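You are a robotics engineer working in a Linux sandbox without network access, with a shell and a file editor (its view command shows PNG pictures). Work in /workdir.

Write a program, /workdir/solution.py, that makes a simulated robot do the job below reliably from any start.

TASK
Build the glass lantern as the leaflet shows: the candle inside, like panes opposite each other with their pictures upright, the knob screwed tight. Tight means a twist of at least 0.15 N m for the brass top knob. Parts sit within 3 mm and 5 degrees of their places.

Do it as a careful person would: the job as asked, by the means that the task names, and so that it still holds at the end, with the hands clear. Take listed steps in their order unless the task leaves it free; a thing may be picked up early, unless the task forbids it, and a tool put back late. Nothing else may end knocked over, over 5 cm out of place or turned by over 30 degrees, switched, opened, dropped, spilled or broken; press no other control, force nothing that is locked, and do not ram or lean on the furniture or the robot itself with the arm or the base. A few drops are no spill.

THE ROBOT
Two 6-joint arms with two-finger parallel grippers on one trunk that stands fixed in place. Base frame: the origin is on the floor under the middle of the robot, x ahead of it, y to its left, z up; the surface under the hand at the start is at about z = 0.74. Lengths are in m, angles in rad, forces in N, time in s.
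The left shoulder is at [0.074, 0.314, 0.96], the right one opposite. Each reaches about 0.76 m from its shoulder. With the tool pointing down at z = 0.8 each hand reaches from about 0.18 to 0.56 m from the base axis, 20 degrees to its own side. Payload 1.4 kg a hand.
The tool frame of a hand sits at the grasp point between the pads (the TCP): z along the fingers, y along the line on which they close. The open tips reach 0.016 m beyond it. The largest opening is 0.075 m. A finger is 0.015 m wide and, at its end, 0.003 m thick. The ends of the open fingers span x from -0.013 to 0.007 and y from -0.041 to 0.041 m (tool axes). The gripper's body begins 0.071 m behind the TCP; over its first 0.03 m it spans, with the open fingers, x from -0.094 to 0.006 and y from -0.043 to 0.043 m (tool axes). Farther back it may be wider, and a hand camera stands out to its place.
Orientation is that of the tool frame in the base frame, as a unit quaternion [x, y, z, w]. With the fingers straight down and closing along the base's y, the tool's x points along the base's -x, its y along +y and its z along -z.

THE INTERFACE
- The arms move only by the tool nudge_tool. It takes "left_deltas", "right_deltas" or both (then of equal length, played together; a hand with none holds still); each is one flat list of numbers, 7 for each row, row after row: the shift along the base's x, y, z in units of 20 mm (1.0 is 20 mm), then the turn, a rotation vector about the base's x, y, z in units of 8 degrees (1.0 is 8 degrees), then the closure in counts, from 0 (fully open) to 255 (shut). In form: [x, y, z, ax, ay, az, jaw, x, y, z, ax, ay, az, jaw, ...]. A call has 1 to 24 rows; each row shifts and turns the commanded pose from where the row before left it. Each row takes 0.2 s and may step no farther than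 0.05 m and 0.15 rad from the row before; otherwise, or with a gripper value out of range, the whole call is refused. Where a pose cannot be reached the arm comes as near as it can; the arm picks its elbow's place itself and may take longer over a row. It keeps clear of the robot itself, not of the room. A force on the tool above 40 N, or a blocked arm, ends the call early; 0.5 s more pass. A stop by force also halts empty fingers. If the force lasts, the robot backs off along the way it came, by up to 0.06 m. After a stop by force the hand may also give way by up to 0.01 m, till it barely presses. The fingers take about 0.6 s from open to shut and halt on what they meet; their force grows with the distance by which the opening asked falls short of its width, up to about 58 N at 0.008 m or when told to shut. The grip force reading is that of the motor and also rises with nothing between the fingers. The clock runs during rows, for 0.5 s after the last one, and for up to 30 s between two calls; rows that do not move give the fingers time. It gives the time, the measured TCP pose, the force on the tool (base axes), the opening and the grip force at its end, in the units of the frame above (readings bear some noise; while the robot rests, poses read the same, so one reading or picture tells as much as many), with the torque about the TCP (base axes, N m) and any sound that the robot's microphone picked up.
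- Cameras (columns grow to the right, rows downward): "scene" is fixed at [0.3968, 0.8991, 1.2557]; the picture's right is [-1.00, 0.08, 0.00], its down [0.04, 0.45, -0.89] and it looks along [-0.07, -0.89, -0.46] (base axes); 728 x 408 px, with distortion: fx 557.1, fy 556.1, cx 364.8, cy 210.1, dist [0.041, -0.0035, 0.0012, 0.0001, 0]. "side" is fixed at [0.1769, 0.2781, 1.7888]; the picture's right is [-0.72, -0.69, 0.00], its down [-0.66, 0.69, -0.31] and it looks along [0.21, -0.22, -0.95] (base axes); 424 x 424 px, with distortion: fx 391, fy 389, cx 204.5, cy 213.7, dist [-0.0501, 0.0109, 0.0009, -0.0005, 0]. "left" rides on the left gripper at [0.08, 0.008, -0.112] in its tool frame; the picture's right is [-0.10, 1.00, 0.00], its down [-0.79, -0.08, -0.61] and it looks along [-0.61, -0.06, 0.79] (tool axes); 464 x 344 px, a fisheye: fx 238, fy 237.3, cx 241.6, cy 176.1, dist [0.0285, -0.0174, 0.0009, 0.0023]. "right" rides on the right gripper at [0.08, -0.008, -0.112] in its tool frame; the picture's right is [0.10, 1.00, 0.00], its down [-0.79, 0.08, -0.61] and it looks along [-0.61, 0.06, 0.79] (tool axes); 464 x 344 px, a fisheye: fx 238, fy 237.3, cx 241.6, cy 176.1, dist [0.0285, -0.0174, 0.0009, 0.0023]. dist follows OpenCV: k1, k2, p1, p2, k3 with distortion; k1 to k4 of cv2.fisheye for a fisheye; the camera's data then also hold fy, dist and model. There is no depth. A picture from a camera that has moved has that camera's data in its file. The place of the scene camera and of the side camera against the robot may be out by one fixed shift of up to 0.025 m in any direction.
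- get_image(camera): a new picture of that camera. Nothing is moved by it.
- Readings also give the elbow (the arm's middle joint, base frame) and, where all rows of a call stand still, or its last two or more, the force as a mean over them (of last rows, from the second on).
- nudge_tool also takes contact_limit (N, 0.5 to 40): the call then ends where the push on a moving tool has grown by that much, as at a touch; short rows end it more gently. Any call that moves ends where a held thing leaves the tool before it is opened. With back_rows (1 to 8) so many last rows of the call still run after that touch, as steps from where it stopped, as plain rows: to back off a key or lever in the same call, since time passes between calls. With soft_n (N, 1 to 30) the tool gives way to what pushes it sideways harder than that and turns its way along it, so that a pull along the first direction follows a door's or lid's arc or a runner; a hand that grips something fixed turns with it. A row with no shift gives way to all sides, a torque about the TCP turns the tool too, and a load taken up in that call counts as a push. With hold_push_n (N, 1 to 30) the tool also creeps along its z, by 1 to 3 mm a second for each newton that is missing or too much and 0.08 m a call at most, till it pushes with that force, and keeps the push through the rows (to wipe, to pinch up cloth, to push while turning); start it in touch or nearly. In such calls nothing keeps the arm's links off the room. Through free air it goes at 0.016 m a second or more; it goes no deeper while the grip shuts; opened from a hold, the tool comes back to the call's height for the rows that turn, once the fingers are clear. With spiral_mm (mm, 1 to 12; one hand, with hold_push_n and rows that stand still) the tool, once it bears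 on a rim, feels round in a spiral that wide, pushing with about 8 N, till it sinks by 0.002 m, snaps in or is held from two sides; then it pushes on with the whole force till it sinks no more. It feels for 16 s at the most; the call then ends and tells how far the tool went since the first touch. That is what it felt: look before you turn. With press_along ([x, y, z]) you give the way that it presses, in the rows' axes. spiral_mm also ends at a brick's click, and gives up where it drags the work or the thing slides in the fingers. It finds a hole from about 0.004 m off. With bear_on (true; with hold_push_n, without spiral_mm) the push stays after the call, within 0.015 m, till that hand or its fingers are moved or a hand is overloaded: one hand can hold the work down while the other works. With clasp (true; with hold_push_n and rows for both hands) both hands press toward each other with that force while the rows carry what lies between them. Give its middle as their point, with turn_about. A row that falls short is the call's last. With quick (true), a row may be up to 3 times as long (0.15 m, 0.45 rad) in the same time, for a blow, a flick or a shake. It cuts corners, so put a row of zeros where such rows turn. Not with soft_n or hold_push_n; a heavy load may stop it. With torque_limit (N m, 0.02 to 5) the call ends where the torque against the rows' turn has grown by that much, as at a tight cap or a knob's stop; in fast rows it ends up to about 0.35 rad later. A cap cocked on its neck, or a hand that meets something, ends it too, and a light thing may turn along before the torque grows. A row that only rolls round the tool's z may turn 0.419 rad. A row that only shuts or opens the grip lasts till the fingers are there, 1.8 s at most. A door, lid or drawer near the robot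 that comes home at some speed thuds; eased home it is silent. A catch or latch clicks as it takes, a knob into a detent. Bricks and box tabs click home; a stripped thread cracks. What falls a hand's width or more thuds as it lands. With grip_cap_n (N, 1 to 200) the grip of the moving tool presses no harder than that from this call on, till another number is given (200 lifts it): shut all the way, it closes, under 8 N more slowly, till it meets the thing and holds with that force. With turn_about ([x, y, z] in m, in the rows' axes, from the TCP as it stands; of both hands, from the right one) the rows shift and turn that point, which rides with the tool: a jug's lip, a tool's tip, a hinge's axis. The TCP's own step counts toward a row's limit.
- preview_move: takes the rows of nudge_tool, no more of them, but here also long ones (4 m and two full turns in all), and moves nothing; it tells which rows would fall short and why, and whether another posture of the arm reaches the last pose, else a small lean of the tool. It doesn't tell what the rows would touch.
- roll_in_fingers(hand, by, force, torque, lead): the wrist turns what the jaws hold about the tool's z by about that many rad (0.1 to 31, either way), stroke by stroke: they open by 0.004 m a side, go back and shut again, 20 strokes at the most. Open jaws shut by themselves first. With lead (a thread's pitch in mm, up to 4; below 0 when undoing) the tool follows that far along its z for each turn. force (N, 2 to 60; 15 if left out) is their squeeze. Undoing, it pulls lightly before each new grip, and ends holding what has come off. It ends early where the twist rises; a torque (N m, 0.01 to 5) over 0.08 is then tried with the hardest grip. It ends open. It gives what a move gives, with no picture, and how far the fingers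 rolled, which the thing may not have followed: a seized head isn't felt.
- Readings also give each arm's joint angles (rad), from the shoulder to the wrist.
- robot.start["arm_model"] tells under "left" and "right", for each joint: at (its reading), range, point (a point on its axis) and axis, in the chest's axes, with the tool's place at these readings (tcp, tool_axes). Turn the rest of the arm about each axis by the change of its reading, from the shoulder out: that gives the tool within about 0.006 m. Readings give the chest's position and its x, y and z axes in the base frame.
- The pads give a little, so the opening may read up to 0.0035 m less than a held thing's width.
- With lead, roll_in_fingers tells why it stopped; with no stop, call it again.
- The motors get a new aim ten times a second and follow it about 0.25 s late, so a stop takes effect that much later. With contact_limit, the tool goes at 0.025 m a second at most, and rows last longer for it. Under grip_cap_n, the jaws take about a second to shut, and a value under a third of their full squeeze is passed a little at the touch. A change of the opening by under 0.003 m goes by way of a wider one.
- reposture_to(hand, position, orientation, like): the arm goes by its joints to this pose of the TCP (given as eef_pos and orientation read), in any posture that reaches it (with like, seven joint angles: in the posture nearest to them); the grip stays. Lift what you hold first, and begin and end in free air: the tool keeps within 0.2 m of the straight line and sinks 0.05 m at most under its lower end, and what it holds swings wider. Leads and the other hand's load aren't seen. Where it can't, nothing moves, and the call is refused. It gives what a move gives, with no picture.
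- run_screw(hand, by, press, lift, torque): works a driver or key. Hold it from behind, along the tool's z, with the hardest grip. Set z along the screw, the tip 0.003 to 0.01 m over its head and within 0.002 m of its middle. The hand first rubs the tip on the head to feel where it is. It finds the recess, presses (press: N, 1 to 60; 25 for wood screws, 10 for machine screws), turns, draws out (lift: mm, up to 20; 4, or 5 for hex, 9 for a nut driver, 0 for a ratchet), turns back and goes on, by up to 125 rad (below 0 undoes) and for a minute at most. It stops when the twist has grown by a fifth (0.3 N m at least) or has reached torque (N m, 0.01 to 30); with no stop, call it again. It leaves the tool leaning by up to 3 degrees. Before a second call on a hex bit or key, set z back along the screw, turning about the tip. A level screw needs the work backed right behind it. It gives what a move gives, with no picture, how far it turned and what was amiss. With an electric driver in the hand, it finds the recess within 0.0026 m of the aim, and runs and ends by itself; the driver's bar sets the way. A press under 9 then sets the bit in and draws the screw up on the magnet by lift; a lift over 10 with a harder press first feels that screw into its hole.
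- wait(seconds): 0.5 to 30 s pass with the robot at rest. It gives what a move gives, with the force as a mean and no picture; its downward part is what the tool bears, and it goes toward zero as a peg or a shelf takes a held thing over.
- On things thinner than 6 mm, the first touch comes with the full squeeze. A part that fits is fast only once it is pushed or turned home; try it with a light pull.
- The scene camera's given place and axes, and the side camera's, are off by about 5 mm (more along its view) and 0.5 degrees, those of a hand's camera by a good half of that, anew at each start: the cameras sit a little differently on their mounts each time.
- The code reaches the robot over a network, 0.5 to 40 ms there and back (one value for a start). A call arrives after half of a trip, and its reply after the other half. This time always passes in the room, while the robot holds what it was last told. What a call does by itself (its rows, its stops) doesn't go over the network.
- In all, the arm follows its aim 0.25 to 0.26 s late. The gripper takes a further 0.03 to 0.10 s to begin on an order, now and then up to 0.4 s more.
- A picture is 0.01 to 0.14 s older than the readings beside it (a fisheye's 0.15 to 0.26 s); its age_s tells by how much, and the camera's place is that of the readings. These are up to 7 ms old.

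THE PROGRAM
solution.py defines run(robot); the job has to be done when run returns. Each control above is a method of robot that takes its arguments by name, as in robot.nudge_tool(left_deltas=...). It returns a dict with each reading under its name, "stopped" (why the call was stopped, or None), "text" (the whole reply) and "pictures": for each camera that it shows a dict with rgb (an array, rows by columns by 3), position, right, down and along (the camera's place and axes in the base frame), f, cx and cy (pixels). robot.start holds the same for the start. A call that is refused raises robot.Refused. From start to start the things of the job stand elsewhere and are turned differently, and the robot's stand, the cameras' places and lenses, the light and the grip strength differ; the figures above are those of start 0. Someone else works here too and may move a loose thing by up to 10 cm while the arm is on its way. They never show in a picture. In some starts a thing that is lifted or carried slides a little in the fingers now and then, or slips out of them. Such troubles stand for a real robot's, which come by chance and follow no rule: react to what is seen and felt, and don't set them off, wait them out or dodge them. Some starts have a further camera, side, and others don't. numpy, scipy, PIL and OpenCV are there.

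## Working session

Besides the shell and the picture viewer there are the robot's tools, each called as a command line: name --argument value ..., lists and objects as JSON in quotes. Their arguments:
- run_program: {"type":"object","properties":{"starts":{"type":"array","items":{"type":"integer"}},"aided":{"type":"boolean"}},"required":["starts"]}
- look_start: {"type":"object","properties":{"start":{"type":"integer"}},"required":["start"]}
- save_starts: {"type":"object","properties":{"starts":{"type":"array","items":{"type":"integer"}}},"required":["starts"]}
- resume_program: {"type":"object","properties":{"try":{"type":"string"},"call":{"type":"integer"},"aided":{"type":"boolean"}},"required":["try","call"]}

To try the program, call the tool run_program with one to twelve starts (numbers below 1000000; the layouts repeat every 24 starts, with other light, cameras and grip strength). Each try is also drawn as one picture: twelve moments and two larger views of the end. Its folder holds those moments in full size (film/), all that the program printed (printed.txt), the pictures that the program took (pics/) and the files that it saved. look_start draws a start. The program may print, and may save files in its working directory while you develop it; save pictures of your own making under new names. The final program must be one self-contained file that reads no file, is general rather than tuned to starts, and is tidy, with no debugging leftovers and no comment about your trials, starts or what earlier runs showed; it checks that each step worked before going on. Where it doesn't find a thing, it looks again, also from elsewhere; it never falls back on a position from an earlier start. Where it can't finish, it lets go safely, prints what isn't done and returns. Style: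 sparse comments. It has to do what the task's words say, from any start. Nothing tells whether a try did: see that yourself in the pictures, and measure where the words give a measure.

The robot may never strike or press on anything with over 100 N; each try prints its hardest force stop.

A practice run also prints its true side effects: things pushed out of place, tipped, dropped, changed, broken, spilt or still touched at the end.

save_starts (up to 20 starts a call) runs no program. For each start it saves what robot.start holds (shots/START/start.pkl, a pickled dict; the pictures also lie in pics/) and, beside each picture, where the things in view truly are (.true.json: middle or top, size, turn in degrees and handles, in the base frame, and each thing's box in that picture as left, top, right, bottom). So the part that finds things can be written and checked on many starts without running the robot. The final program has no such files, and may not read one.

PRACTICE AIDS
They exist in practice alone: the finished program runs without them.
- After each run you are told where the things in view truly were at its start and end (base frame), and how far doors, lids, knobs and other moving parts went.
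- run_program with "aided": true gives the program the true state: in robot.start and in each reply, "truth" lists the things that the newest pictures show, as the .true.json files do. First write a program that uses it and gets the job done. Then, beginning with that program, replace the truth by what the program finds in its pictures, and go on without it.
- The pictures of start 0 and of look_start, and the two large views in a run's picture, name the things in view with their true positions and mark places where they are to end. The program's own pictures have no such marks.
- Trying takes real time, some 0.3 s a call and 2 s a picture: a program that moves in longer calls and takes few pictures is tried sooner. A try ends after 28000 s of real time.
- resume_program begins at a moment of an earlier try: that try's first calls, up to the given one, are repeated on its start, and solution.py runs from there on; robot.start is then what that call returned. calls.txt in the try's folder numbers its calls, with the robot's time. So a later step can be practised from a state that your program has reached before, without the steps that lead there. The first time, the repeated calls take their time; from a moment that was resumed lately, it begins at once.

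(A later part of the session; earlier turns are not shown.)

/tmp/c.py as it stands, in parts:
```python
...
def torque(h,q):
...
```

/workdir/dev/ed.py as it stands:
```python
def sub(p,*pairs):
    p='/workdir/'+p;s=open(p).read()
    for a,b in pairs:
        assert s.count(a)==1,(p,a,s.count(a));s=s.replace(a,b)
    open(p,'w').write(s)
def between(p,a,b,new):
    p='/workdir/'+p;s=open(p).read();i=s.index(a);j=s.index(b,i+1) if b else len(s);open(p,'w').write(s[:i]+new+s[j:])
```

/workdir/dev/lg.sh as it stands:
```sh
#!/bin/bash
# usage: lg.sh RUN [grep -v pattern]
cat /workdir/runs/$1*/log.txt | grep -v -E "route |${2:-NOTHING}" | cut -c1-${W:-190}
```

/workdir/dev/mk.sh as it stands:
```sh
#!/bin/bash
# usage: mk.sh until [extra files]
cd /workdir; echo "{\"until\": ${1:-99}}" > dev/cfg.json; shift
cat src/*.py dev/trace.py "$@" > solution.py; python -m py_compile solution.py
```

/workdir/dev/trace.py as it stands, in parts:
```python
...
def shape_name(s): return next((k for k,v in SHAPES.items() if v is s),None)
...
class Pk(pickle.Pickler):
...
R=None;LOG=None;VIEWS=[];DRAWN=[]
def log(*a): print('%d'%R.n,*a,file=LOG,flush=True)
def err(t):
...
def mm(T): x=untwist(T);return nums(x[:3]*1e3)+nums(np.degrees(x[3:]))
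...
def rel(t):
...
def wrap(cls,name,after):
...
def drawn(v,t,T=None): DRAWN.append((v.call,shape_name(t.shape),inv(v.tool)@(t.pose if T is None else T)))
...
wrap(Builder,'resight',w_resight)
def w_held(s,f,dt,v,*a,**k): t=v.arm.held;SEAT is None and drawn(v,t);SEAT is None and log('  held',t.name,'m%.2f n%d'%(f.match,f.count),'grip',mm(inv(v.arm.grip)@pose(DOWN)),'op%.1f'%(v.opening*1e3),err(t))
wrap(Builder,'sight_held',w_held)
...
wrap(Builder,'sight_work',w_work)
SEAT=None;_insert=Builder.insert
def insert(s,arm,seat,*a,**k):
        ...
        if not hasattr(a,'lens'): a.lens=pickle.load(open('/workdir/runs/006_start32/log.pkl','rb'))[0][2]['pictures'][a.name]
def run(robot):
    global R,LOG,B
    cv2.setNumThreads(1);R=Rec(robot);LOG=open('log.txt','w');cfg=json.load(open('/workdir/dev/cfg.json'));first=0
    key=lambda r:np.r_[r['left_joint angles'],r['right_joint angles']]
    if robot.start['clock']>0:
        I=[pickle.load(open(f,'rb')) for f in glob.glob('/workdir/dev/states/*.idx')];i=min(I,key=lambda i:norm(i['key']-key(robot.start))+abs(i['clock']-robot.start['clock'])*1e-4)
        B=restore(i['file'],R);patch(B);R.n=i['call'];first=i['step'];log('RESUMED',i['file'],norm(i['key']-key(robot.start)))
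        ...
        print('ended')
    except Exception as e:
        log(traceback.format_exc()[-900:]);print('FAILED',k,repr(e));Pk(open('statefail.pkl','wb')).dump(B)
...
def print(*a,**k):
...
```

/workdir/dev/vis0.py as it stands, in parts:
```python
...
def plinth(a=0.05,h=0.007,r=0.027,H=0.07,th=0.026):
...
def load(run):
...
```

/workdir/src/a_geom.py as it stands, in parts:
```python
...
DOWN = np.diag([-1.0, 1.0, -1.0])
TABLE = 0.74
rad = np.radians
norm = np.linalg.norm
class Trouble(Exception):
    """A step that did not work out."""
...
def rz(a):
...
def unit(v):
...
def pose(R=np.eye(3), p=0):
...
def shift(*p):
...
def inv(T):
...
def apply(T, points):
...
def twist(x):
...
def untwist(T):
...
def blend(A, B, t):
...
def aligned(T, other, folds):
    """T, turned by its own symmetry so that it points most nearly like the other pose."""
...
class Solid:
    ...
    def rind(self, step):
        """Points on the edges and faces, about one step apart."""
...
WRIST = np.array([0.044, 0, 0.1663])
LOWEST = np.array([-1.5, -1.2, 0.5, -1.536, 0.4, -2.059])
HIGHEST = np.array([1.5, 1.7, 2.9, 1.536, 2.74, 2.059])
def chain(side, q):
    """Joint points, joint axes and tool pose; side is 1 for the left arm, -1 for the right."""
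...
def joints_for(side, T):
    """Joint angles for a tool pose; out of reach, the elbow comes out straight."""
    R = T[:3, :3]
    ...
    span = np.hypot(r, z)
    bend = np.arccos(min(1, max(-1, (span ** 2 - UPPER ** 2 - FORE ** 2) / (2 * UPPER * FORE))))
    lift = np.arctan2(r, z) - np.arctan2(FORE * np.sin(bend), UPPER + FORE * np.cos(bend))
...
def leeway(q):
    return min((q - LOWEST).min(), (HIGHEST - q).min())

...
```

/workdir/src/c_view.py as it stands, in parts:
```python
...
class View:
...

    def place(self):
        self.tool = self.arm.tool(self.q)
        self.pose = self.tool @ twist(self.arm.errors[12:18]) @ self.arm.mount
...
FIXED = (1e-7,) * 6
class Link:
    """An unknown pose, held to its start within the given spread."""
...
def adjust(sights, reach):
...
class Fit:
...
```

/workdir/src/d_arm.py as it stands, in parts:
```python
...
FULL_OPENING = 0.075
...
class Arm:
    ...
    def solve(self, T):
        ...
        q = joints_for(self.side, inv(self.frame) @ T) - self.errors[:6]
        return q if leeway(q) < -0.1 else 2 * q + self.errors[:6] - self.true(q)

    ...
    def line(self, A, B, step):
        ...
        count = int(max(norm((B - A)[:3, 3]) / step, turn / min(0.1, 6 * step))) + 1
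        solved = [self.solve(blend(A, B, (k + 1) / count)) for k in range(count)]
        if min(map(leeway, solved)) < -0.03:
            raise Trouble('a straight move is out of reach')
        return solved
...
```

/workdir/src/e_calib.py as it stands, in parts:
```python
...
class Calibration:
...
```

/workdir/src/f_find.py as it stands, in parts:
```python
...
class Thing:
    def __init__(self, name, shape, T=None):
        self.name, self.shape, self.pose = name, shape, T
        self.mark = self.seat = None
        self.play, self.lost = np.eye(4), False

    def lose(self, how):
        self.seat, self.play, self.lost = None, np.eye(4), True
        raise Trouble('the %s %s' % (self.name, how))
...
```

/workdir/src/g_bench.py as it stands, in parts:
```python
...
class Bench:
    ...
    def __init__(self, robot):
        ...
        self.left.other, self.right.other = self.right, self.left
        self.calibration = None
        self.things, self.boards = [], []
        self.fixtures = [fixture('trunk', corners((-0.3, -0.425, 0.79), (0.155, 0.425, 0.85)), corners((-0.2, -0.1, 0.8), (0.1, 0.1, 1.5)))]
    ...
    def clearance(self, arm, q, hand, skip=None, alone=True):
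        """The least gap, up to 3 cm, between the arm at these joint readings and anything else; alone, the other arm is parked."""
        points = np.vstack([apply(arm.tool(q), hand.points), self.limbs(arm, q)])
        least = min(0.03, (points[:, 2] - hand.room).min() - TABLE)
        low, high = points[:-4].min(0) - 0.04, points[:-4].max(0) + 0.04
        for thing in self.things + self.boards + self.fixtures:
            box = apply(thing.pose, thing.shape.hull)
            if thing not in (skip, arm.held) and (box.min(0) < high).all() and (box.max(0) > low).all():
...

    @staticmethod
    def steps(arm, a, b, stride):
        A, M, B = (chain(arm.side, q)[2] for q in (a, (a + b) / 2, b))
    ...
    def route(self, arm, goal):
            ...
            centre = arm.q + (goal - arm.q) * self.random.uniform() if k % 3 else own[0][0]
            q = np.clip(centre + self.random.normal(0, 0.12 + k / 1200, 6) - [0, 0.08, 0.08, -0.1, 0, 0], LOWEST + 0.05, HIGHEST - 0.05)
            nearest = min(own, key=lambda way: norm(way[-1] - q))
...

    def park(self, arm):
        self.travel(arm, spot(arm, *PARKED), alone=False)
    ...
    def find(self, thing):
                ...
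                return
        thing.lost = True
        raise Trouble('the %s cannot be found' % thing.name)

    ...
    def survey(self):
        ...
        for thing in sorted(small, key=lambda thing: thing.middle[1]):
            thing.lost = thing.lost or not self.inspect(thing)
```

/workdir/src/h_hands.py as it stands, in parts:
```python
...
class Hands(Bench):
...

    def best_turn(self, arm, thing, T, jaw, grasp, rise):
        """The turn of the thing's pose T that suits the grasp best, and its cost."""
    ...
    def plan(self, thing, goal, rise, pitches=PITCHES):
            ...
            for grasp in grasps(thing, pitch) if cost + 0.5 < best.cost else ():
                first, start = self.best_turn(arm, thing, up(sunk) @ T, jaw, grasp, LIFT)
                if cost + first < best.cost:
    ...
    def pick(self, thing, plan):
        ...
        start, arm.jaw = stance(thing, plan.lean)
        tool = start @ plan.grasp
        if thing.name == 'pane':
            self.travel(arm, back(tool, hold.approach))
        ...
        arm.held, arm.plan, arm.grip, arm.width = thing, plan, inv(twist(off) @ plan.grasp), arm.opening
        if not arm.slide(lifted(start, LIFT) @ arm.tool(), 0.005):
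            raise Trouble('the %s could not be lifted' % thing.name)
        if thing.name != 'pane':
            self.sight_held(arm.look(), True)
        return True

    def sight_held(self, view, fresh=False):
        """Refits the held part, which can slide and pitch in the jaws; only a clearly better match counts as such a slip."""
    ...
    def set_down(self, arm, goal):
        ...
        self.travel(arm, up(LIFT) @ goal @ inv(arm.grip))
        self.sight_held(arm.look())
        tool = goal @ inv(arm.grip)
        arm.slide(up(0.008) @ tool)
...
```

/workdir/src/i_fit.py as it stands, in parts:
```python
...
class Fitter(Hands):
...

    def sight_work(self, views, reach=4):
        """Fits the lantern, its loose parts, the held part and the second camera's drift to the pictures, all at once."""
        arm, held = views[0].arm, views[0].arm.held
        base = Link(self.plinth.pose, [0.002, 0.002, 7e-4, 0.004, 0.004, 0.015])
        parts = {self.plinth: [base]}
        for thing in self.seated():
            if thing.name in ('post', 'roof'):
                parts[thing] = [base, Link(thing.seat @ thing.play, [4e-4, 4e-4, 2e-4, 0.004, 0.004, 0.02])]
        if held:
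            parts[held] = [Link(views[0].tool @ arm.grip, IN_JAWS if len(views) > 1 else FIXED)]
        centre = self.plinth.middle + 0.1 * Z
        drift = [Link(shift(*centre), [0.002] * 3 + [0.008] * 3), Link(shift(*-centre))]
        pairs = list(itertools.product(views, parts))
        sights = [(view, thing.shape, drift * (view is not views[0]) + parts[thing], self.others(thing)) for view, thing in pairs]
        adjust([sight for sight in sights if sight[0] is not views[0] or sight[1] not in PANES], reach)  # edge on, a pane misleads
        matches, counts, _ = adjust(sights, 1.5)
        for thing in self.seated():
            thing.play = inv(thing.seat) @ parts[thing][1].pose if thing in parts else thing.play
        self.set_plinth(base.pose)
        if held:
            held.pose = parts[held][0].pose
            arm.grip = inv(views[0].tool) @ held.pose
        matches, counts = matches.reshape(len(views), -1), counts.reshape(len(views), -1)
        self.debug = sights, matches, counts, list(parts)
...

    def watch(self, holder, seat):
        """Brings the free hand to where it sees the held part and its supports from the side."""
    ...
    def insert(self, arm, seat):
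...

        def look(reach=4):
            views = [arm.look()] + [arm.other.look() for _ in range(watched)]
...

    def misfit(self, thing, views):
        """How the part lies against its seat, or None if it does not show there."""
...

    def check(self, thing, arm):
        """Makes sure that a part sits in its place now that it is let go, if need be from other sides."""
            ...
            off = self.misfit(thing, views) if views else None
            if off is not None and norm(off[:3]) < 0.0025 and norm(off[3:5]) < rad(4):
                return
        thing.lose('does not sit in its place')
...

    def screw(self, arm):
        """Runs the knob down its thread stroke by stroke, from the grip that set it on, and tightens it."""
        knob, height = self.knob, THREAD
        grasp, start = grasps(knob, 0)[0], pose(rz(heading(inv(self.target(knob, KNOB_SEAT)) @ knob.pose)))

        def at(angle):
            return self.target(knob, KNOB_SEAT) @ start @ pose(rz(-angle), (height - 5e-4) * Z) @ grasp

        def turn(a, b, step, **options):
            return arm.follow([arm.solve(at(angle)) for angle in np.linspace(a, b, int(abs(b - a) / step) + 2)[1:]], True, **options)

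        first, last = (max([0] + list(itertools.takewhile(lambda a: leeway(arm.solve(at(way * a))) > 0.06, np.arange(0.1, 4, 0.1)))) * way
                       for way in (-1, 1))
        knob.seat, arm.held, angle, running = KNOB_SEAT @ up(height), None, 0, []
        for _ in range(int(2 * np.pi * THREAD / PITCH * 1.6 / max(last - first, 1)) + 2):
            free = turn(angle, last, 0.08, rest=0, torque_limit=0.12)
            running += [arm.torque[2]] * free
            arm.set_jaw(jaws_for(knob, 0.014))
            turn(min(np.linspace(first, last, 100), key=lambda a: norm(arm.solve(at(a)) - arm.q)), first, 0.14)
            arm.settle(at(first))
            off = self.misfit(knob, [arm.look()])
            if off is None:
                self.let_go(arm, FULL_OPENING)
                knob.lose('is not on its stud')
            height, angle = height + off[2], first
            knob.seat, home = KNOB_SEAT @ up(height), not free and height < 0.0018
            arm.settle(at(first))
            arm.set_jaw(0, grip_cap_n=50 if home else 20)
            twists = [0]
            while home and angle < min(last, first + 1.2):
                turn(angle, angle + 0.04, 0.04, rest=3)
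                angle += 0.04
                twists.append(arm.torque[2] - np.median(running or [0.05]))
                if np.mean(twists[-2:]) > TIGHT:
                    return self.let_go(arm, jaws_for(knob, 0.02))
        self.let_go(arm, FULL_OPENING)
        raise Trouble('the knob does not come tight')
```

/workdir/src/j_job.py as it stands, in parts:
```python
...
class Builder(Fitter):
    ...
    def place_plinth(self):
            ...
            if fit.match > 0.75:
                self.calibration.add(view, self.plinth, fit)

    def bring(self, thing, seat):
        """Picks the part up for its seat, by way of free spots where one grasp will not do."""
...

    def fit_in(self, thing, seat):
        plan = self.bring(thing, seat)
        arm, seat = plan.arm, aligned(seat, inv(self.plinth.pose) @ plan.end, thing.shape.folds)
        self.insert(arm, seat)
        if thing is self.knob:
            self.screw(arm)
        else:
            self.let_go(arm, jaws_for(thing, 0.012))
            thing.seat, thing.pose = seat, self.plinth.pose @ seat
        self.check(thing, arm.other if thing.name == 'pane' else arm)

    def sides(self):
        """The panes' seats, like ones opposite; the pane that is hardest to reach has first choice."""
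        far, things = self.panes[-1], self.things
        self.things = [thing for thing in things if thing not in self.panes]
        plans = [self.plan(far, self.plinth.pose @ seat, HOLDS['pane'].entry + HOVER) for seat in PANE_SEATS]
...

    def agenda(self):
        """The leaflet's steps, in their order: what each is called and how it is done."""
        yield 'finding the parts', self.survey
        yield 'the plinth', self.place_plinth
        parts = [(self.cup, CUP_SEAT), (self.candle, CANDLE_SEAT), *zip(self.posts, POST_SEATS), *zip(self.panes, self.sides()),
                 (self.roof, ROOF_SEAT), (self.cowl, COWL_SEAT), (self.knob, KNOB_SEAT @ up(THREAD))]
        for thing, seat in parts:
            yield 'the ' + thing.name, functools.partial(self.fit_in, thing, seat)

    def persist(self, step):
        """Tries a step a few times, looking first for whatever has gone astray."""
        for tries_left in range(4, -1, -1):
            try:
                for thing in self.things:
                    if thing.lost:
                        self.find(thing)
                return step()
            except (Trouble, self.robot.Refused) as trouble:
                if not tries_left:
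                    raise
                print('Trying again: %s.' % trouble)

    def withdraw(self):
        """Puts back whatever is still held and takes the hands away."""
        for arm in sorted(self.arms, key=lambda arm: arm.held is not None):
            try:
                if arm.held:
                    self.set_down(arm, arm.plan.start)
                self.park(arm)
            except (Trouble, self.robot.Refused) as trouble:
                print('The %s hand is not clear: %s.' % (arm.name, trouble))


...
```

View /workdir/runs/025_start38/film.png

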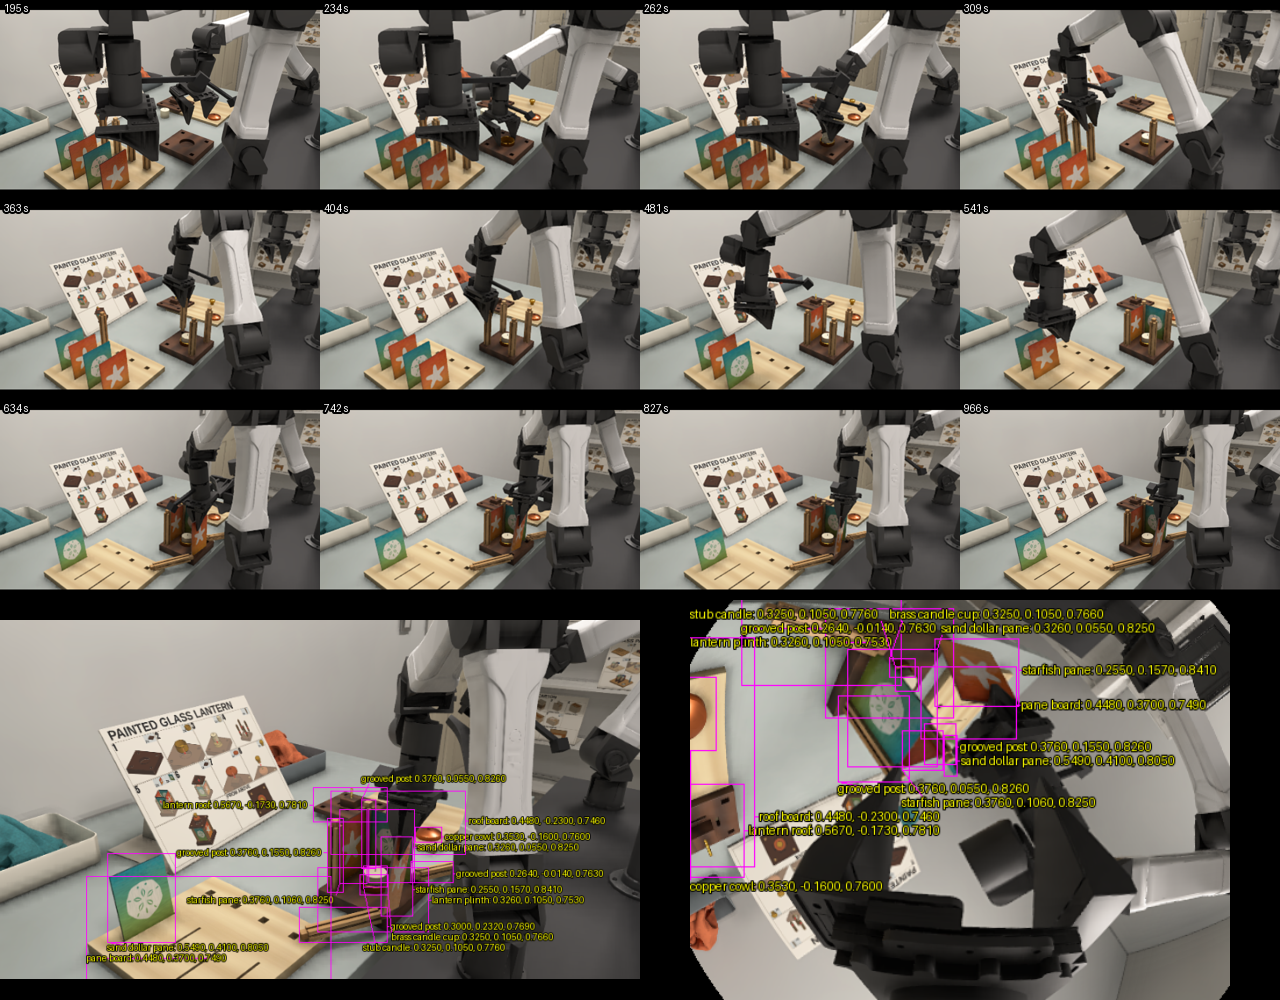

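```bash
cd /workdir; W=170 dev/lg.sh 025 | sed -n '/^243  pick/,/^267 STEP/p'; cat > /tmp/f.py <<'EOF'
exec(open('/workdir/dev/lib.py').read())
F=pickle.load(open(glob.glob('/workdir/runs/025*')[0]+'/follow.pkl','rb'))
for f in F:
    if 249<f[0]<260: print(f[0],f[3],f[6],f[9],'%.3f'%leeway(f[6]))
E=np.array([(chain(f[1],f[9])[2]-chain(f[1],f[6])[2])[:3,3] for f in F if f[0]<380 and not f[2] and f[3]<8 and norm(f[6]-f[4])<.1])*1e3
print(len(E),E.mean(0),E.std(0))
EOF
python /tmp/f.py
```

```text
243  pick post left cost 0.77 pitch -10 lean 0
245   resight post True m0.88 f0.83 n116 err[1.0 0.6 0.2] t1/0 0.1s
247   resight post True m0.87 f0.83 n116 err[1.5 1.0 0.3] t1/0 0.1s
255 TROUBLE Trying again: a straight move is out of reach.
255  insert post
258   work 86 - 85 84 80 off[2.5 -3.5 25.5][-0.5 0.4 -0.1] rel[1.7 -0.0 -1.4] t1 g[-3.8 -0.1 109.2][0.3 -10.2 -0.0]
260   work 92 - 89 88 80 off[0.3 -0.3 14.7][0.2 0.0 -0.1] rel[2.4 -0.5 -2.4] t1 g[-3.8 -0.1 109.2][0.3 -10.2 -0.0]
261     slide [1.1 -0.8 7.6][-0.0 -0.4 0.1] aim z 4.0 F [-0.3  0.5  2.8]
262   work 87 - 89 86 81 off[0.4 -0.8 7.6][0.1 -0.4 0.0] rel[2.0 -0.7 -1.6] t1 g[-3.8 -0.1 109.2][0.3 -10.2 -0.0]
263     slide [0.6 0.7 -1.9][0.3 -0.1 0.0] aim z -5.0 F [-0.5 -0.1  3.3]
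264   work 94 - 92 88 82 off[0.7 -0.4 -1.6][0.3 -0.1 0.1] rel[1.7 -0.6 -1.7] t1 g[-3.8 -0.1 109.2][0.3 -10.2 -0.0]
264  inserted [0.7 -0.4 -1.6][0.3 -0.1 0.1] F [-0.5 -0.1  3.3]
267   work 90 - 80 84 85 err[-0.7 -0.6 1.0] t0/0
267   misfit post m0.86 n116 [-1.1 -0.4 0.5][0.2 0.3 0.1] true [-0.1 0.1 0.0] t0
267 STEP 7 the post done; resume at call 266 clock 407 cpu 1
250 1 [0.02 1.06 0.59 1.39 1.58 0.02] [0.02 1.05 0.59 1.39 1.58 0.02] 0.086
251 2 [0.02 1.06 0.63 1.35 1.58 0.02] [0.02 1.07 0.62 1.35 1.58 0.02] 0.131
252 3 [0.02 1.06 0.67 1.31 1.58 0.02] [0.02 1.07 0.64 1.32 1.58 0.02] 0.166
253 1 [0.02 1.06 0.67 1.31 1.58 0.02] [0.02 1.07 0.66 1.31 1.58 0.02] 0.166
257 36 [0.4  0.37 1.7  0.97 1.64 0.41] [0.41 0.38 1.68 0.98 1.64 0.41] 0.568
259 2 [0.41 0.37 1.73 0.94 1.65 0.41] [0.41 0.38 1.73 0.93 1.65 0.41] 0.601
77 [ 0.04 -0.07  0.08] [0.88 0.65 1.6 ]
```

```bash
cd /workdir; python - <<'EOF'
import pickle
s=pickle.load(open('shots/38/start.pkl','rb'))
print([j['range'] for j in s['arm_model']['left']['joints']] if 'joints' in s['arm_model']['left'] else s['arm_model']['left'].keys())
EOF
```

```text
dict_keys(['at', 'range', 'point', 'axis', 'slides', 'tcp', 'tool_axes'])
```

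```bash
cd /workdir; python - <<'EOF'
import pickle
s=pickle.load(open('shots/38/start.pkl','rb'))
print(s['arm_model']['left']['range'],s['arm_model']['right']['range'])
EOF
```

```text
[[-2.58309, 3.01942], [-1.53589, 2.05949], [0.0, 0.0], [0.03491, 3.05433], [-1.53589, 1.53589], [0.03491, 3.10669], [-2.05949, 2.05949]] [[-2.58309, 3.01942], [-1.53589, 2.05949], [0.0, 0.0], [0.03491, 3.05433], [-1.53589, 1.53589], [0.03491, 3.10669], [-2.05949, 2.05949]]
```

```bash
cd /workdir; cat > /tmp/e.py <<'EOF'
import sys;sys.path.insert(0,'/workdir/dev')
from ed import *
sub('src/a_geom.py',
("np.arccos(min(1, max(-1, (span ** 2","np.arccos(min(0.993, max(-1, (span ** 2"),
("out of reach, the elbow comes out straight.","out of reach, the elbow comes out nearly straight."),
("LOWEST = np.array([-1.5, -1.2, 0.5,","LOWEST = np.array([-1.5, -1.2, 0.3,"),
("    return min((q - LOWEST).min(), (HIGHEST - q).min())","    \"\"\"How far the joints keep from their limits and the elbow from being stretched.\"\"\"\n    return min((q - LOWEST).min(), (HIGHEST - q).min(), q[2] - 0.5)"))
sub('src/d_arm.py',
("        return q if leeway(q) < -0.1 else","        return q if leeway(q) < -0.2 else"),
("""        solved = [self.solve(blend(A, B, (k + 1) / count)) for k in range(count)]
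        if min(map(leeway, solved)) < -0.03:
""","""        poses = [blend(A, B, (k + 1) / count) for k in range(count)]
        solved = [np.clip(self.solve(T), LOWEST, HIGHEST) for T in poses]
        if max(norm(untwist(inv(T) @ self.tool(q)) * [1, 1, 1, 0.1, 0.1, 0.1]) for T, q in zip(poses, solved)) > 0.007:
"""))
sub('src/g_bench.py',("LOWEST + 0.05, HIGHEST - 0.05)","LOWEST + [0.05, 0.05, 0.25, 0.05, 0.05, 0.05], HIGHEST - 0.05)"),
("        thing.lost = True\n        raise Trouble('the %s cannot be found' % thing.name)","        thing.lose('cannot be found')"))
sub('src/f_find.py',("self.play, self.lost = np.eye(4), False","self.play, self.lost, self.done = np.eye(4), False, False"),
("self.seat, self.play, self.lost = None, np.eye(4), True","self.seat, self.play, self.lost, self.done = None, np.eye(4), True, False"))
between('src/h_hands.py',"    def sight_held(","    @staticmethod\n    def let_go",'''    def sight_held(self, arm, view, fresh=False):
        """Refits the held part, which can slide and pitch in the jaws; only a clearly better match counts as such a slip."""
        thing, tool = arm.held, arm.tool()
        start, others = tool @ arm.grip, self.others(thing)
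        fit = Fit([view], thing.shape, start, FIRM, 4, others)
        if not fresh:
            kept = Fit([view], thing.shape, start, FIXED, 1, others)
            fit = fit if fit.match > max(kept.match + 0.06, 0.75 * arm.match) else kept
        if fresh or fit.match < 0.85 * arm.match:
            slips = [(0, 0, 0), (0.004, 0, 0), (-0.004, 0, 0), (0, 0.005, 0), (0, -0.004, 0), (0, 0, 0.07), (0, 0, -0.07)]
            slips += [(x, z, a) for x in (-0.006, 0.006) for z in (0, 0.01) for a in (-0.15, 0, 0.15)] * int(fit.match < 0.4)
            seeds = [tool @ twist([x, 0, z, 0, a, 0]) @ arm.grip for x, z, a in slips]
            best = max((Fit([view], thing.shape, start, IN_JAWS, 8, others, seed) for seed in seeds), key=lambda fit: fit.match)
            if best.match > max(fit.match + 0.12, 0.75 * arm.match * (not fresh)) and best.count > 0.7 * fit.count:
                fit = best
        arm.grip, arm.match, thing.pose = inv(tool) @ fit.pose, fit.match if fresh else arm.match, fit.pose
        return fit

''')
sub('src/h_hands.py',
("            self.sight_held(arm.look(), True)","            self.sight_held(arm, arm.look(), True)"),
("        self.sight_held(arm.look())\n","        self.sight_held(arm, arm.look())\n"),
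("    def best_turn(","""    def rise(self, thing):
        \"\"\"How far the thing has to be lifted to come free.\"\"\"
        aboard = thing is not self.plinth and abs(apply(inv(self.plinth.pose), thing.middle)[:2]).max() < 0.07
        return max(LIFT, aboard * (HOLDS[thing.name].entry + HOVER))

    def best_turn("""),
("up(sunk) @ T, jaw, grasp, LIFT)","up(sunk) @ T, jaw, grasp, self.rise(thing))"),
("        tool = start @ plan.grasp\n        if thing.name == 'pane':","        tool, lift = start @ plan.grasp, lifted(start, self.rise(thing))\n        arm.line(tool, lift @ tool, 0.01)\n        if thing.name == 'pane':"),
("arm.slide(lifted(start, LIFT) @ arm.tool(), 0.005)","arm.slide(lift @ arm.tool(), 0.005)"))
between('src/i_fit.py',"    def sight_work(","    def watch(",'''    def sight_work(self, views, reach=4):
        """Fits the lantern and its loose parts to the pictures, and brings a second view into line with the first."""
        base = Link(self.plinth.pose, [0.002, 0.002, 7e-4, 0.004, 0.004, 0.015])
        parts = {self.plinth: [base]}
        for thing in self.seated():
            if thing.name in ('post', 'roof'):
                parts[thing] = [base, Link(thing.seat @ thing.play, [4e-4, 4e-4, 2e-4, 0.004, 0.004, 0.02])]
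        centre = self.plinth.middle + 0.1 * Z
        drift = [Link(shift(*centre), [0.002] * 3 + [0.008] * 3), Link(shift(*-centre))]
        sights = [(view, thing.shape, drift * (view is not views[0]) + parts[thing], self.others(thing)) for view in views for thing in parts]
        matches, counts = (values.reshape(len(views), -1) for values in adjust(sights, reach)[:2])
        self.debug = sights, matches, counts, list(parts)
        quality = dict(zip(parts, ((matches * counts).sum(0) + 5) / (counts.sum(0) + 10)))
        if max(quality[self.plinth], quality.get(self.roof, 0)) < 0.45:
            self.plinth.lose('is not where it was')
        for thing in list(parts)[1:]:
            thing.play = inv(thing.seat) @ parts[thing][1].pose if quality[thing] > 0.4 else thing.play
        self.set_plinth(base.pose)
        for view in views[1:]:
            view.place(inv(drift[0].pose @ drift[1].pose))
        return quality

''')
sub('src/c_view.py',("    def place(self):\n        self.tool = self.arm.tool(self.q)","    def place(self, correction=np.eye(4)):\n        self.tool = correction @ self.arm.tool(self.q)"))
between('src/i_fit.py',"        def look(reach=4):","    def misfit(",'''        def look(reach=4, fresh=False):
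            views = [arm.look()] + [arm.other.look() for _ in range(watched)]
            quality = self.sight_work(views, reach)
            for support in self.supports(thing, seat):
                if quality[support] < 0.3:
                    support.lose('has moved')
            if self.sight_held(arm, views[-1], fresh).match < 0.4 and fresh:
                raise Trouble('the %s does not show in the fingers' % thing.name)
            return untwist(inv(self.target(thing, seat)) @ thing.pose)

        def retreat():
            rise = entry + 0.008 - (inv(self.target(thing, seat)) @ arm.tool(arm.goal) @ arm.grip)[2, 3]
            arm.slide(shift(*rise * self.plinth.pose[:3, 2]) @ arm.tool(arm.goal), 0.004, loaded=True)

        self.travel(arm, goal(entry + HOVER))
        if watched:
            self.watch(arm, seat)
        levels = [entry - depth for depth in (0.007, 0.018) if entry > depth] + [-0.005]
        for aside in (0, 0, 0.0012, -0.0012, 0.002, -0.002):  # along the line of sight the pictures tell least
            look(8, watched)
            miss = aside * unit((inv(self.target(thing, seat)) @ arm.tool())[:3, 0] * [1, 1, 0])
            for k in range(4):
                arm.settle(goal(entry + 0.005, miss), 8e-4, arm.grip[:3, 3])
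                off = look(4, watched)
                if norm(off[:2] - miss[:2]) < 0.001 + 1e-4 * k and norm(off[3:]) < 0.012 + 0.003 * k:
                    break
            try:
                for level in levels:
                    arm.slide(goal(level, miss), 0.002 if level > entry - 0.02 else 0.004, level != levels[0], contact_limit=16)
                    off = look()
                    if off[2] > max(level + 0.0065, 0.005) or norm(off[3:5]) > 0.06:
                        break
                else:
                    return
            except Trouble:
                if arm.held:
                    retreat()
                raise
            retreat()
        raise Trouble('the %s would not go in' % thing.name)

''')
sub('src/i_fit.py',("norm(off[:3]) < 0.0025 and norm(off[3:5]) < rad(4):\n                return","norm(off[:3]) < 0.0025 + 5e-4 * again and norm(off[3:5]) < rad(4 + again):\n                return"))
between('src/i_fit.py',"    def screw(",None,'''    def screw(self, arm):
        """Runs the knob down its thread stroke by stroke and tightens it."""
        knob, grasp = self.knob, grasps(self.knob, 0)[0]

        def at(angle):
            return self.target(knob, knob.seat) @ pose(rz(-angle), -5e-4 * Z) @ grasp

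        def turn(a, b, step, **options):
            return arm.follow([arm.solve(at(angle)) for angle in np.linspace(a, b, int(abs(b - a) / step) + 2)[1:]], True, **options)

        def nearest():
            return min(np.linspace(first, last, 100), key=lambda angle: norm(arm.solve(at(angle)) - arm.q))

        first, last = (max([0] + list(itertools.takewhile(lambda a: leeway(arm.solve(at(way * a))) > 0.06, np.arange(0.1, 4, 0.1)))) * way
                       for way in (-1, 1))
        gripping, arm.held, running = arm.held is knob, None, []
        if not gripping:
            arm.jaw = jaws_for(knob, 0.02)
            self.travel(arm, back(at(0), HOLDS['knob'].approach))
            self.sight_work([arm.look()], 8)
            arm.settle(back(at(0), 0.02))
            arm.slide(at(0), 0.004)
        for _ in range(int(2 * np.pi * THREAD / PITCH * 1.6 / max(last - first, 1)) + 2):
            free = not gripping or turn(nearest(), last, 0.08, rest=0, torque_limit=0.12)
            running += [arm.torque[2]] * (free and gripping)
            arm.set_jaw(jaws_for(knob, 0.014))
            turn(nearest(), first, 0.14)
            arm.settle(at(first))
            off = self.misfit(knob, [arm.look()])
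            if off is None:
                self.let_go(arm, FULL_OPENING)
                self.check(knob, arm, THREAD)
                raise Trouble('the knob did not show between the fingers')
            knob.seat = knob.seat @ up(off[2])
            home, gripping, twists = not free and knob.seat[2, 3] < KNOB_SEAT[2, 3] + 0.0018, True, [0]
            arm.settle(at(first))
            arm.set_jaw(0, grip_cap_n=50 if home else 20)
            for angle in np.arange(first, min(last, first + 1.2), 0.04) if home else ():
                turn(angle, angle + 0.04, 0.04, rest=3)
                twists.append(arm.torque[2] - np.median(running or [0.05]))
                if np.mean(twists[-2:]) > TIGHT:
                    return self.let_go(arm, jaws_for(knob, 0.02))
        self.let_go(arm, FULL_OPENING)
        raise Trouble('the knob does not come tight')
''')
sub('src/i_fit.py',("    def check(self, thing, arm):","    def check(self, thing, arm, within=0.0025):"),("< 0.0025 + 5e-4 * again","< within + 5e-4 * again"))
between('src/j_job.py',"    def fit_in(","    def sides(",'''    def fit_in(self, thing, seat):
        if thing.seat is None:
            plan = self.bring(thing, seat)
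            thing.arm, seat = plan.arm, aligned(seat, inv(self.plinth.pose) @ plan.end, thing.shape.folds)
            self.insert(thing.arm, seat)
            if thing is not self.knob:
                self.let_go(thing.arm, jaws_for(thing, 0.012))
            thing.seat, thing.pose = seat, self.plinth.pose @ seat
        if thing is self.knob:
            self.screw(thing.arm)
        else:
            self.check(thing, thing.arm.other if thing.name == 'pane' else thing.arm)
        thing.done = True

''')
between('src/j_job.py',"    def agenda(","    def withdraw(",'''    def agenda(self):
        """The leaflet's steps, in their order, each until it is done: what it is called and how it goes."""
        while not self.surveyed:
            yield 'finding the parts', self.survey
        while not self.placed:
            yield 'the plinth', self.place_plinth
        parts = [(self.cup, CUP_SEAT), (self.candle, CANDLE_SEAT), *zip(self.posts, POST_SEATS), *zip(self.panes, self.sides),
                 (self.roof, ROOF_SEAT), (self.cowl, COWL_SEAT), (self.knob, KNOB_SEAT @ up(THREAD))]
        while todo := [(thing, seat) for thing, seat in parts if not thing.done]:
            yield 'the ' + todo[0][0].name, functools.partial(self.fit_in, *todo[0])

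    def attempt(self, step):
        """Looks for whatever has gone astray, then takes the step."""
        for thing in self.things:
            if thing.lost:
                self.find(thing)
                self.set_plinth(self.plinth.pose)
        step()

    def build(self):
        """Works through the agenda; returns what could not be done, if anything."""
        failures = collections.Counter()
        for name, step in self.agenda():
            try:
                self.attempt(step)
            except (Trouble, self.robot.Refused) as trouble:
                failures[name] += 1
                if failures[name] > 6:
                    return '%s and all steps after it, as %s' % (name, trouble)
                print('Trying again: %s.' % trouble)

''')
between('src/j_job.py',"def run(robot):",None,'''def run(robot):
    builder = Builder(robot)
    undone = builder.build()
    builder.withdraw()
    print('Not done: %s.' % undone if undone else 'The lantern is built and its knob is tight.')
''')
sub('src/j_job.py',("    def sides(self):","    def choose_sides(self):"),
("                self.calibration.add(view, self.plinth, fit)\n","                self.calibration.add(view, self.plinth, fit)\n        self.sides, self.placed = self.choose_sides(), True\n"))
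sub('src/g_bench.py',("        self.calibration = None\n","        self.calibration, self.surveyed, self.placed = None, False, False\n"),
("            thing.lost = thing.lost or not self.inspect(thing)\n","            thing.lost = thing.lost or not self.inspect(thing)\n        self.surveyed = True\n"))
sub('src/f_find.py',("self.mark = self.seat = None","self.mark = self.seat = self.arm = None"))
# dev harness
between('dev/trace.py',"def w_held(","SEAT=None;_insert",'''def w_held(s,f,dt,arm,v,*a,**k):
    t=arm.held;drawn(v,t);g='m%d n%d g'%(f.match*100,f.count)+mm(inv(arm.grip)@pose(DOWN))
    if SEAT is None: log('  held',t.name,g,'op%.1f'%(arm.opening*1e3),err(t))
    else: log('  work',WORK,'off'+mm(inv(s.target(t,SEAT))@t.pose),rel(t),g)
wrap(Builder,'sight_held',w_held)
_work=Builder.sight_work
def sight_work(s,views,*a,**k):
    global WORK
    try: return _work(s,views,*a,**k)
    finally:
        sights,M,C,parts=s.debug;del s.debug
        for v,sh,links,_ in sights: DRAWN.append((v.call,shape_name(sh),inv(v.tool)@functools.reduce(np.matmul,[l.pose for l in links[2*(v is not views[0]):]])))
        WORK=' | '.join(' '.join('%d'%(m*100) if c>15 else '-' for m,c in zip(*x)) for x in zip(M,C))
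        if SEAT is None or s.plinth.lost: log('  work',WORK,err(s.plinth))
Builder.sight_work=sight_work
''')
between('dev/trace.py',"    k=-1\n","    except Exception as e:",'''    k=-1
    def attempt(s,step):
        nonlocal k
        k=s.surveyed+s.placed+sum(t.done for t in s.things)
        if k>=cfg['until']: raise StopIteration
        t0=time.process_time();_attempt(s,step);k=s.surveyed+s.placed+sum(t.done for t in s.things)-1;f=os.path.abspath('state%d.pkl'%(k+1))
        Pk(open(f,'wb')).dump(B);call=R.moves[-1][0]
        pickle.dump(dict(file=f,key=key(R.last),clock=R.last['clock'],call=call,step=k+1),open('/workdir/dev/states/%s_%d.idx'%(os.path.basename(os.getcwd()),k+1),'wb'))
        log('STEP',k,'done; resume at call',call,'clock %.0f cpu %.0f'%(R.last['clock'],time.process_time()-t0))
        if k==0: log(*[t.name+' '+err(t)+' LOST'*t.lost+';' for t in B.things if t.name not in('post','pane')])
    _attempt=Builder.attempt;Builder.attempt=attempt
    try:
        if robot.start['clock']>0 and not hasattr(B,'placed'):
            B.surveyed,B.placed=True,first>1;B.sides=B.choose_sides()
            for t in B.things: t.done=t.seat is not None;t.arm=None
        r=B.build();B.withdraw();print('FAILED %d %s'%(k,r) if r else 'ended');log('END',r)
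''')
EOF
python /tmp/e.py && dev/mk.sh 99 && echo built; grep -n "sides\b" src/*.py dev/fake.py | head
```

```text
built
src/g_bench.py:145:        """Pictures of the thing from different sides."""
src/i_fit.py:130:        """Makes sure that a part sits in its place now that it is let go, if need be from other sides."""
src/j_job.py:92:        self.sides, self.placed = self.choose_sides(), True
src/j_job.py:120:    def choose_sides(self):
src/j_job.py:135:        parts = [(self.cup, CUP_SEAT), (self.candle, CANDLE_SEAT), *zip(self.posts, POST_SEATS), *zip(self.panes, self.sides),
```

```bash
cd /workdir; cat > /tmp/e.py <<'EOF'
import sys;sys.path.insert(0,'/workdir/dev')
from ed import *
sub('src/i_fit.py',("        for aside in (0, 0, 0.0012, -0.0012, 0.002, -0.002):","        for attempt, aside in enumerate((0, 0, 0.0012, -0.0012, 0.002, -0.002)):"),
("off[2] > max(level + 0.0065, 0.005) or","off[2] > max(level + 0.0065, min(0.005, 0.6 * entry + 4e-4 * attempt)) or"))
EOF
python /tmp/e.py && dev/mk.sh 99 && echo built
```

```text
built
```

resume_program --try "025_start38" --call 347 --aided true

```text
start 38: the program ran to its end; ended at 769 s after 131 calls; force stops 0; side effects: none; picture: runs/026_start38/film.png
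truly, at the start (base frame, m): lantern plinth middle [0.409, 0.011, 0.753], turned 71.0 degrees; grooved post middle [0.352, 0.29, 0.818], turned -90.0 degrees; grooved post middle [0.416, 0.29, 0.818], turned -90.0 degrees; grooved post middle [0.48, 0.29, 0.818], turned -90.0 degrees; grooved post middle [0.544, 0.29, 0.818], turned -90.0 degrees; sand dollar pane middle [0.419, 0.41, 0.805], turned -90.0 degrees; starfish pane middle [0.355, 0.41, 0.805], turned -90.0 degrees; starfish pane middle [0.483, 0.41, 0.805], turned -90.0 degrees; sand dollar pane middle [0.547, 0.41, 0.805], turned -90.0 degrees; brass candle cup middle [0.512, -0.373, 0.758], turned -178.0 degrees; stub candle middle [0.543, -0.053, 0.758], turned -34.0 degrees; lantern roof middle [0.567, -0.173, 0.781], turned 180.0 degrees; copper cowl middle [0.353, -0.16, 0.76], turned 85.0 degrees; brass top knob middle [0.429, -0.289, 0.766], turned -64.0 degrees; pane board middle [0.448, 0.37, 0.749], turned -90.0 degrees; roof board middle [0.448, -0.23, 0.746], turned -90.0 degrees
truly, at the end (base frame, m): lantern plinth middle [0.326, 0.105, 0.753], turned 90.0 degrees; grooved post middle [0.276, 0.155, 0.826], turned -93.0 degrees; grooved post middle [0.275, 0.055, 0.826], turned 180.0 degrees; grooved post middle [0.376, 0.055, 0.826], turned -90.0 degrees; grooved post middle [0.376, 0.155, 0.826], turned -86.0 degrees; sand dollar pane middle [0.327, 0.055, 0.825], turned 180.0 degrees; starfish pane middle [0.376, 0.106, 0.825], turned 90.0 degrees; starfish pane middle [0.275, 0.106, 0.825], turned 90.0 degrees; sand dollar pane middle [0.325, 0.155, 0.825], turned 180.0 degrees; brass candle cup middle [0.325, 0.105, 0.766], turned -103.0 degrees; stub candle middle [0.325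, 0.105, 0.776], turned -3.0 degrees; lantern roof middle [0.567, -0.172, 0.781], turned 180.0 degrees; copper cowl middle [0.353, -0.16, 0.76], turned 85.0 degrees; brass top knob middle [0.429, -0.289, 0.766], turned -64.0 degrees; pane board middle [0.448, 0.37, 0.749], turned -90.0 degrees; roof board middle [0.448, -0.23, 0.746], turned -90.0 degrees
Trying again: the left arm was stopped on its way.
Trying again: the left arm was stopped on its way.
Trying again: the left arm was stopped on its way.
Trying again: the left arm was stopped on its way.
Trying again: the left arm was stopped on its way.
Trying again: the left arm was stopped on its way.
FAILED 12 the roof and all steps after it, as the left arm was stopped on its way
```

```bash
cd /workdir; W=400 dev/lg.sh 026 | sed -n '/STEP 11/,+9p'; W=150 dev/lg.sh 026 | sed -n '1,/STEP 11/p'; cat > /tmp/f.py <<'EOF'
exec(open('/workdir/dev/lib.py').read())
F=pickle.load(open(glob.glob('/workdir/runs/026*')[0]+'/follow.pkl','rb'))
for f in F[-14:-8]: print(f[0],f[1],f[3],f[4],f[6],f[9],'%.3f'%leeway(f[6]))
EOF
python /tmp/f.py
```

```text
431 STEP 11 done; resume at call 430 clock 664 cpu 3
431  pick roof right cost 0.87 pitch -20 lean 0
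434   resight roof True m0.86 f0.85 n387 err[-0.3 -2.0 0.2] t0/0 0.1s
436   resight roof True m0.87 f0.84 n342 err[0.4 -1.8 -0.1] t0/0 0.1s
447   held roof m85 n314 g[-5.5 -0.2 33.3][0.2 -19.7 -0.0] op39.6 err[0.3 -0.4 0.5] t2/2
447  insert roof
450   !! nudge_tool None | left hand out of reach, approached as far as the arm can: row 13 (row 13: the arm would meet the robot's body; short by 0.005 m and 0.035 rad) left joints allow a turn about the tool's z of: [0.0, -2.094]
450 TROUBLE Trying again: the left arm was stopped on its way.
450  insert roof
453   !! nudge_tool None | left hand out of reach, approached as far as the arm can: row 13 (row 13: the arm would meet the robot's body; short by 0.007 m and 0.035 rad) left joints allow a turn about the tool's z of: [0.0, -2.094]
347 RESUMED /workdir/runs/025_start38/state10.pkl 0.0
347  pick pane left cost 0.89 pitch -10 lean 0
350   resight pane True m0.88 f0.57 n114 err[0.2 1.4 -0.1] t4/4 0.0s
357  insert pane
364   work 80 47 87 27 71 | 86 69 85 45 58 off[2.1 -0.7 145.2][-0.2 -0.4 -0.1] rel[0.1 -0.6 2.3] t1 m92 n114 g[-17.6 -0.3 98.3][0.2 -10.0 -0.0]
372   work 79 48 79 29 73 | 88 71 86 41 51 off[-1.2 1.9 137.1][0.1 -0.1 0.3] rel[0.0 -0.4 2.2] t0 m92 n114 g[-17.4 -0.4 98.7][0.3 -10.0 0.0]
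377   work 80 49 86 37 69 | 88 72 86 61 52 off[1.1 -0.7 136.6][-0.0 -0.2 -0.2] rel[-0.2 -0.1 1.7] t0 m92 n114 g[-17.5 -0.3 98.5][0.3 -10.0 0.0]
382   work 82 46 80 34 74 | 88 72 85 64 54 off[0.2 -0.0 135.0][-0.2 -0.1 -0.2] rel[0.3 -0.6 1.9] t0 m92 n114 g[-17.3 -0.1 98.4][0.3 -10.0 0.1]
383     slide [-1.3 -0.3 124.8][-0.0 0.0 0.2] aim z 124.0 F [ 0.9  0.1 -1.2]
385   work 85 51 71 36 70 | 87 68 86 62 57 off[-0.1 0.9 124.7][-0.0 -0.1 0.3] rel[0.1 -0.7 0.6] t0 m85 n106 g[-17.3 -0.1 98.4][0.3 -10.0 0.1]
386     slide [-0.7 -0.8 115.2][0.2 0.0 -0.0] aim z 113.0 F [ 0.9 -1.  -0.8]
388   work 87 49 73 47 73 | 86 70 87 59 55 off[0.3 -0.4 115.1][0.1 -0.1 0.1] rel[0.7 -0.1 1.0] t0 m89 n98 g[-17.3 -0.1 98.4][0.3 -10.0 0.1]
390     slide [-0.2 -0.5 0.5][0.2 -0.2 0.0] aim z -5.0 F [1.4 1.  7.5]
392   work 81 87 - 33 90 | 72 60 85 61 55 off[0.8 -0.3 0.3][0.2 -0.3 -0.1] rel[0.4 -0.3 0.1] t0 m0 n0 g[-17.3 -0.1 98.4][0.3 -10.0 0.1]
392  inserted [-0.7 -0.9 0.3][0.2 -0.3 -0.1] F [1.4 1.  7.5]
395   work 76 56 83 62 60 err[1.1 2.5 -5.0] t0/0
395   misfit pane m0.83 n33 [-0.0 0.3 0.0][-1.0 -1.2 0.3] true [-1.3 2.4 -0.2] t0
395 STEP 10 done; resume at call 394 clock 602 cpu 3
395  pick pane left cost 1.10 pitch -10 lean 3
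400   resight pane True m0.88 f0.75 n105 err[-0.8 1.2 -0.0] t5/5 0.1s
409  insert pane
414   work 80 92 68 15 54 | 92 82 83 66 63 off[5.7 2.0 141.8][0.3 0.4 -0.2] rel[0.3 -0.4 1.0] t1 m97 n122 g[-18.5 -0.4 102.4][0.0 -10.0 -0.1]
418   work 85 94 66 54 86 | 95 78 90 75 63 off[-0.5 0.2 136.0][0.1 0.1 -0.1] rel[0.1 0.6 0.2] t0 m86 n89 g[-18.6 -0.7 101.7][-0.1 -10.0 0.1]
419     slide [-0.2 1.1 124.4][0.1 -0.0 -0.2] aim z 124.0 F [ 0.7  0.6 -1.1]
421   work 86 92 69 59 76 | 96 83 90 68 65 off[0.2 0.7 124.9][0.2 -0.0 -0.1] rel[-0.8 1.0 0.1] t0 m92 n98 g[-18.1 -1.1 101.0][-0.2 -9.8 0.2]
422     slide [-0.4 1.1 115.1][0.1 0.0 -0.3] aim z 113.0 F [ 1.2  0.7 -0.1]
424   work 83 88 72 59 83 | 95 84 92 66 63 off[0.1 0.4 114.4][0.1 0.1 -0.1] rel[-0.3 0.8 -0.4] t0 m88 n94 g[-18.1 -1.1 101.0][-0.2 -9.8 0.2]
426     slide [-1.0 1.9 -0.7][0.4 -0.1 -0.2] aim z -5.0 F [0.6 0.  4.4]
428   work 93 89 78 71 - | 95 81 93 68 28 off[0.0 0.5 -0.8][0.5 -0.4 -0.4] rel[0.2 0.6 -0.7] t1 m0 n0 g[-18.1 -1.1 101.0][-0.2 -9.8 0.2]
428  inserted [-0.6 1.2 -0.8][0.5 -0.4 -0.3] F [0.6 0.  4.4]
431   work 95 77 93 70 43 err[0.8 0.2 -0.0] t0/0
431   misfit pane m0.60 n27 [-0.0 -0.1 -0.8][-0.8 0.3 -0.1] true [-1.3 0.3 -0.2] t0
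431 STEP 11 done; resume at call 430 clock 664 cpu 3
461 -1 2 [ 0.98  0.75  0.91  1.16  1.41 -0.6 ] [ 0.98  0.76  0.9   1.17  1.41 -0.61] [ 0.98  0.77  0.87  1.18  1.41 -0.61] 0.370
462 1 18 [-0.73 -0.06  1.91  1.38  1.6   0.07] [-0.28 -0.53  2.49  0.73  1.01  0.17] [-0.28 -0.53  2.49  0.73  1.01  0.17] 0.408
463 1 13 [-0.28 -0.53  2.49  0.73  1.01  0.17] [-0.73 -0.06  1.9   1.38  1.6   0.07] [-0.73 -0.06  1.9   1.38  1.59  0.06] 0.161
464 -1 2 [ 0.98  0.77  0.87  1.18  1.41 -0.61] [ 0.98  0.76  0.9   1.17  1.41 -0.61] [ 0.98  0.75  0.91  1.16  1.41 -0.61] 0.370
465 1 18 [-0.73 -0.06  1.9   1.38  1.59  0.06] [-0.27 -0.55  2.49  0.74  1.01  0.17] [-0.27 -0.55  2.49  0.74  1.01  0.17] 0.406
466 1 13 [-0.27 -0.55  2.49  0.74  1.01  0.17] [-0.73 -0.06  1.9   1.38  1.6   0.07] [-0.74 -0.06  1.92  1.36  1.6   0.06] 0.161
```

```bash
cd /workdir; cat > /tmp/f.py <<'EOF'
exec(open('/workdir/dev/lib.py').read())
np.set_printoptions(precision=3)
def seg(P,a,b):
    t=np.clip((P-a)@(b-a)/((b-a)@(b-a)),0,1);return norm(P-a-t[:,None]*(b-a),axis=1)
def gaps(s,q):
    pts,ax,T=chain(s,q);C=apply(T,CAMERA.rind(.01));Bd=apply(T,BODY.rind(.01));P=np.vstack([C,Bd])
    return np.array([seg(C,pts[0]-.1*Z,pts[0]).min(),seg(Bd,pts[0]-.1*Z,pts[0]).min(),seg(P,pts[1],pts[2]).min(),seg(C,pts[2],pts[3]).min()]),T[:3,3],C.mean(0)
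print(gaps(1,np.array([-0.28,-0.53,2.49,0.73,1.01,0.17])))
allg=[]
for r in glob.glob('/workdir/runs/0*/trace.pkl'):
    V,D,M=pickle.load(open(r,'rb'))
    for c,n,k,x in M:
        if 'meet' in x['text'] and '026' not in r: print(r,c,x['text'][:200])
    allg+=[gaps(v['side'],v['q'])[0] for v in V]
print(np.sort(allg,0)[:8])
EOF
python /tmp/f.py
```

```text
(array([0.052, 0.145, 0.034, 0.122]), array([0.268, 0.261, 0.942]), array([0.135, 0.277, 1.004]))
[[0.064 0.163 0.047 0.07 ]
 [0.067 0.166 0.052 0.07 ]
 [0.068 0.167 0.053 0.071]
 [0.112 0.184 0.095 0.071]
 [0.112 0.184 0.095 0.071]
 [0.112 0.184 0.095 0.074]
 [0.112 0.184 0.095 0.074]
 [0.112 0.184 0.095 0.076]]
```

```bash
cd /workdir; cat > /tmp/e.py <<'EOF'
import sys;sys.path.insert(0,'/workdir/dev')
from ed import *
sub('src/g_bench.py',
("""        points = np.vstack([apply(arm.tool(q), hand.points), self.limbs(arm, q)])
        least = min(0.03, (points[:, 2] - hand.room).min() - TABLE)
""","""        points = np.vstack([apply(arm.tool(q), hand.points), self.limbs(arm, q)])
        joints, _, tool = chain(arm.side, q)
        own = norm(np.linspace(joints[1], joints[2], 12) - apply(tool, CAMERA.centre), axis=1).min() - 0.066
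        least = min(0.03, own, (points[:, 2] - hand.room).min() - TABLE)
"""),
("    def park(self, arm):","""    def reaches(self, arm, T, alone=True):
        \"\"\"Travels to one of several poses that would do; tells whether it got there.\"\"\"
        try:
            self.travel(arm, T, alone)
        except Trouble as trouble:
            if any(thing.lost and thing is not self.sought for thing in self.things):
                raise
            return False
        return True

    def park(self, arm):"""))
EOF
echo
```

```text
(no output)
```

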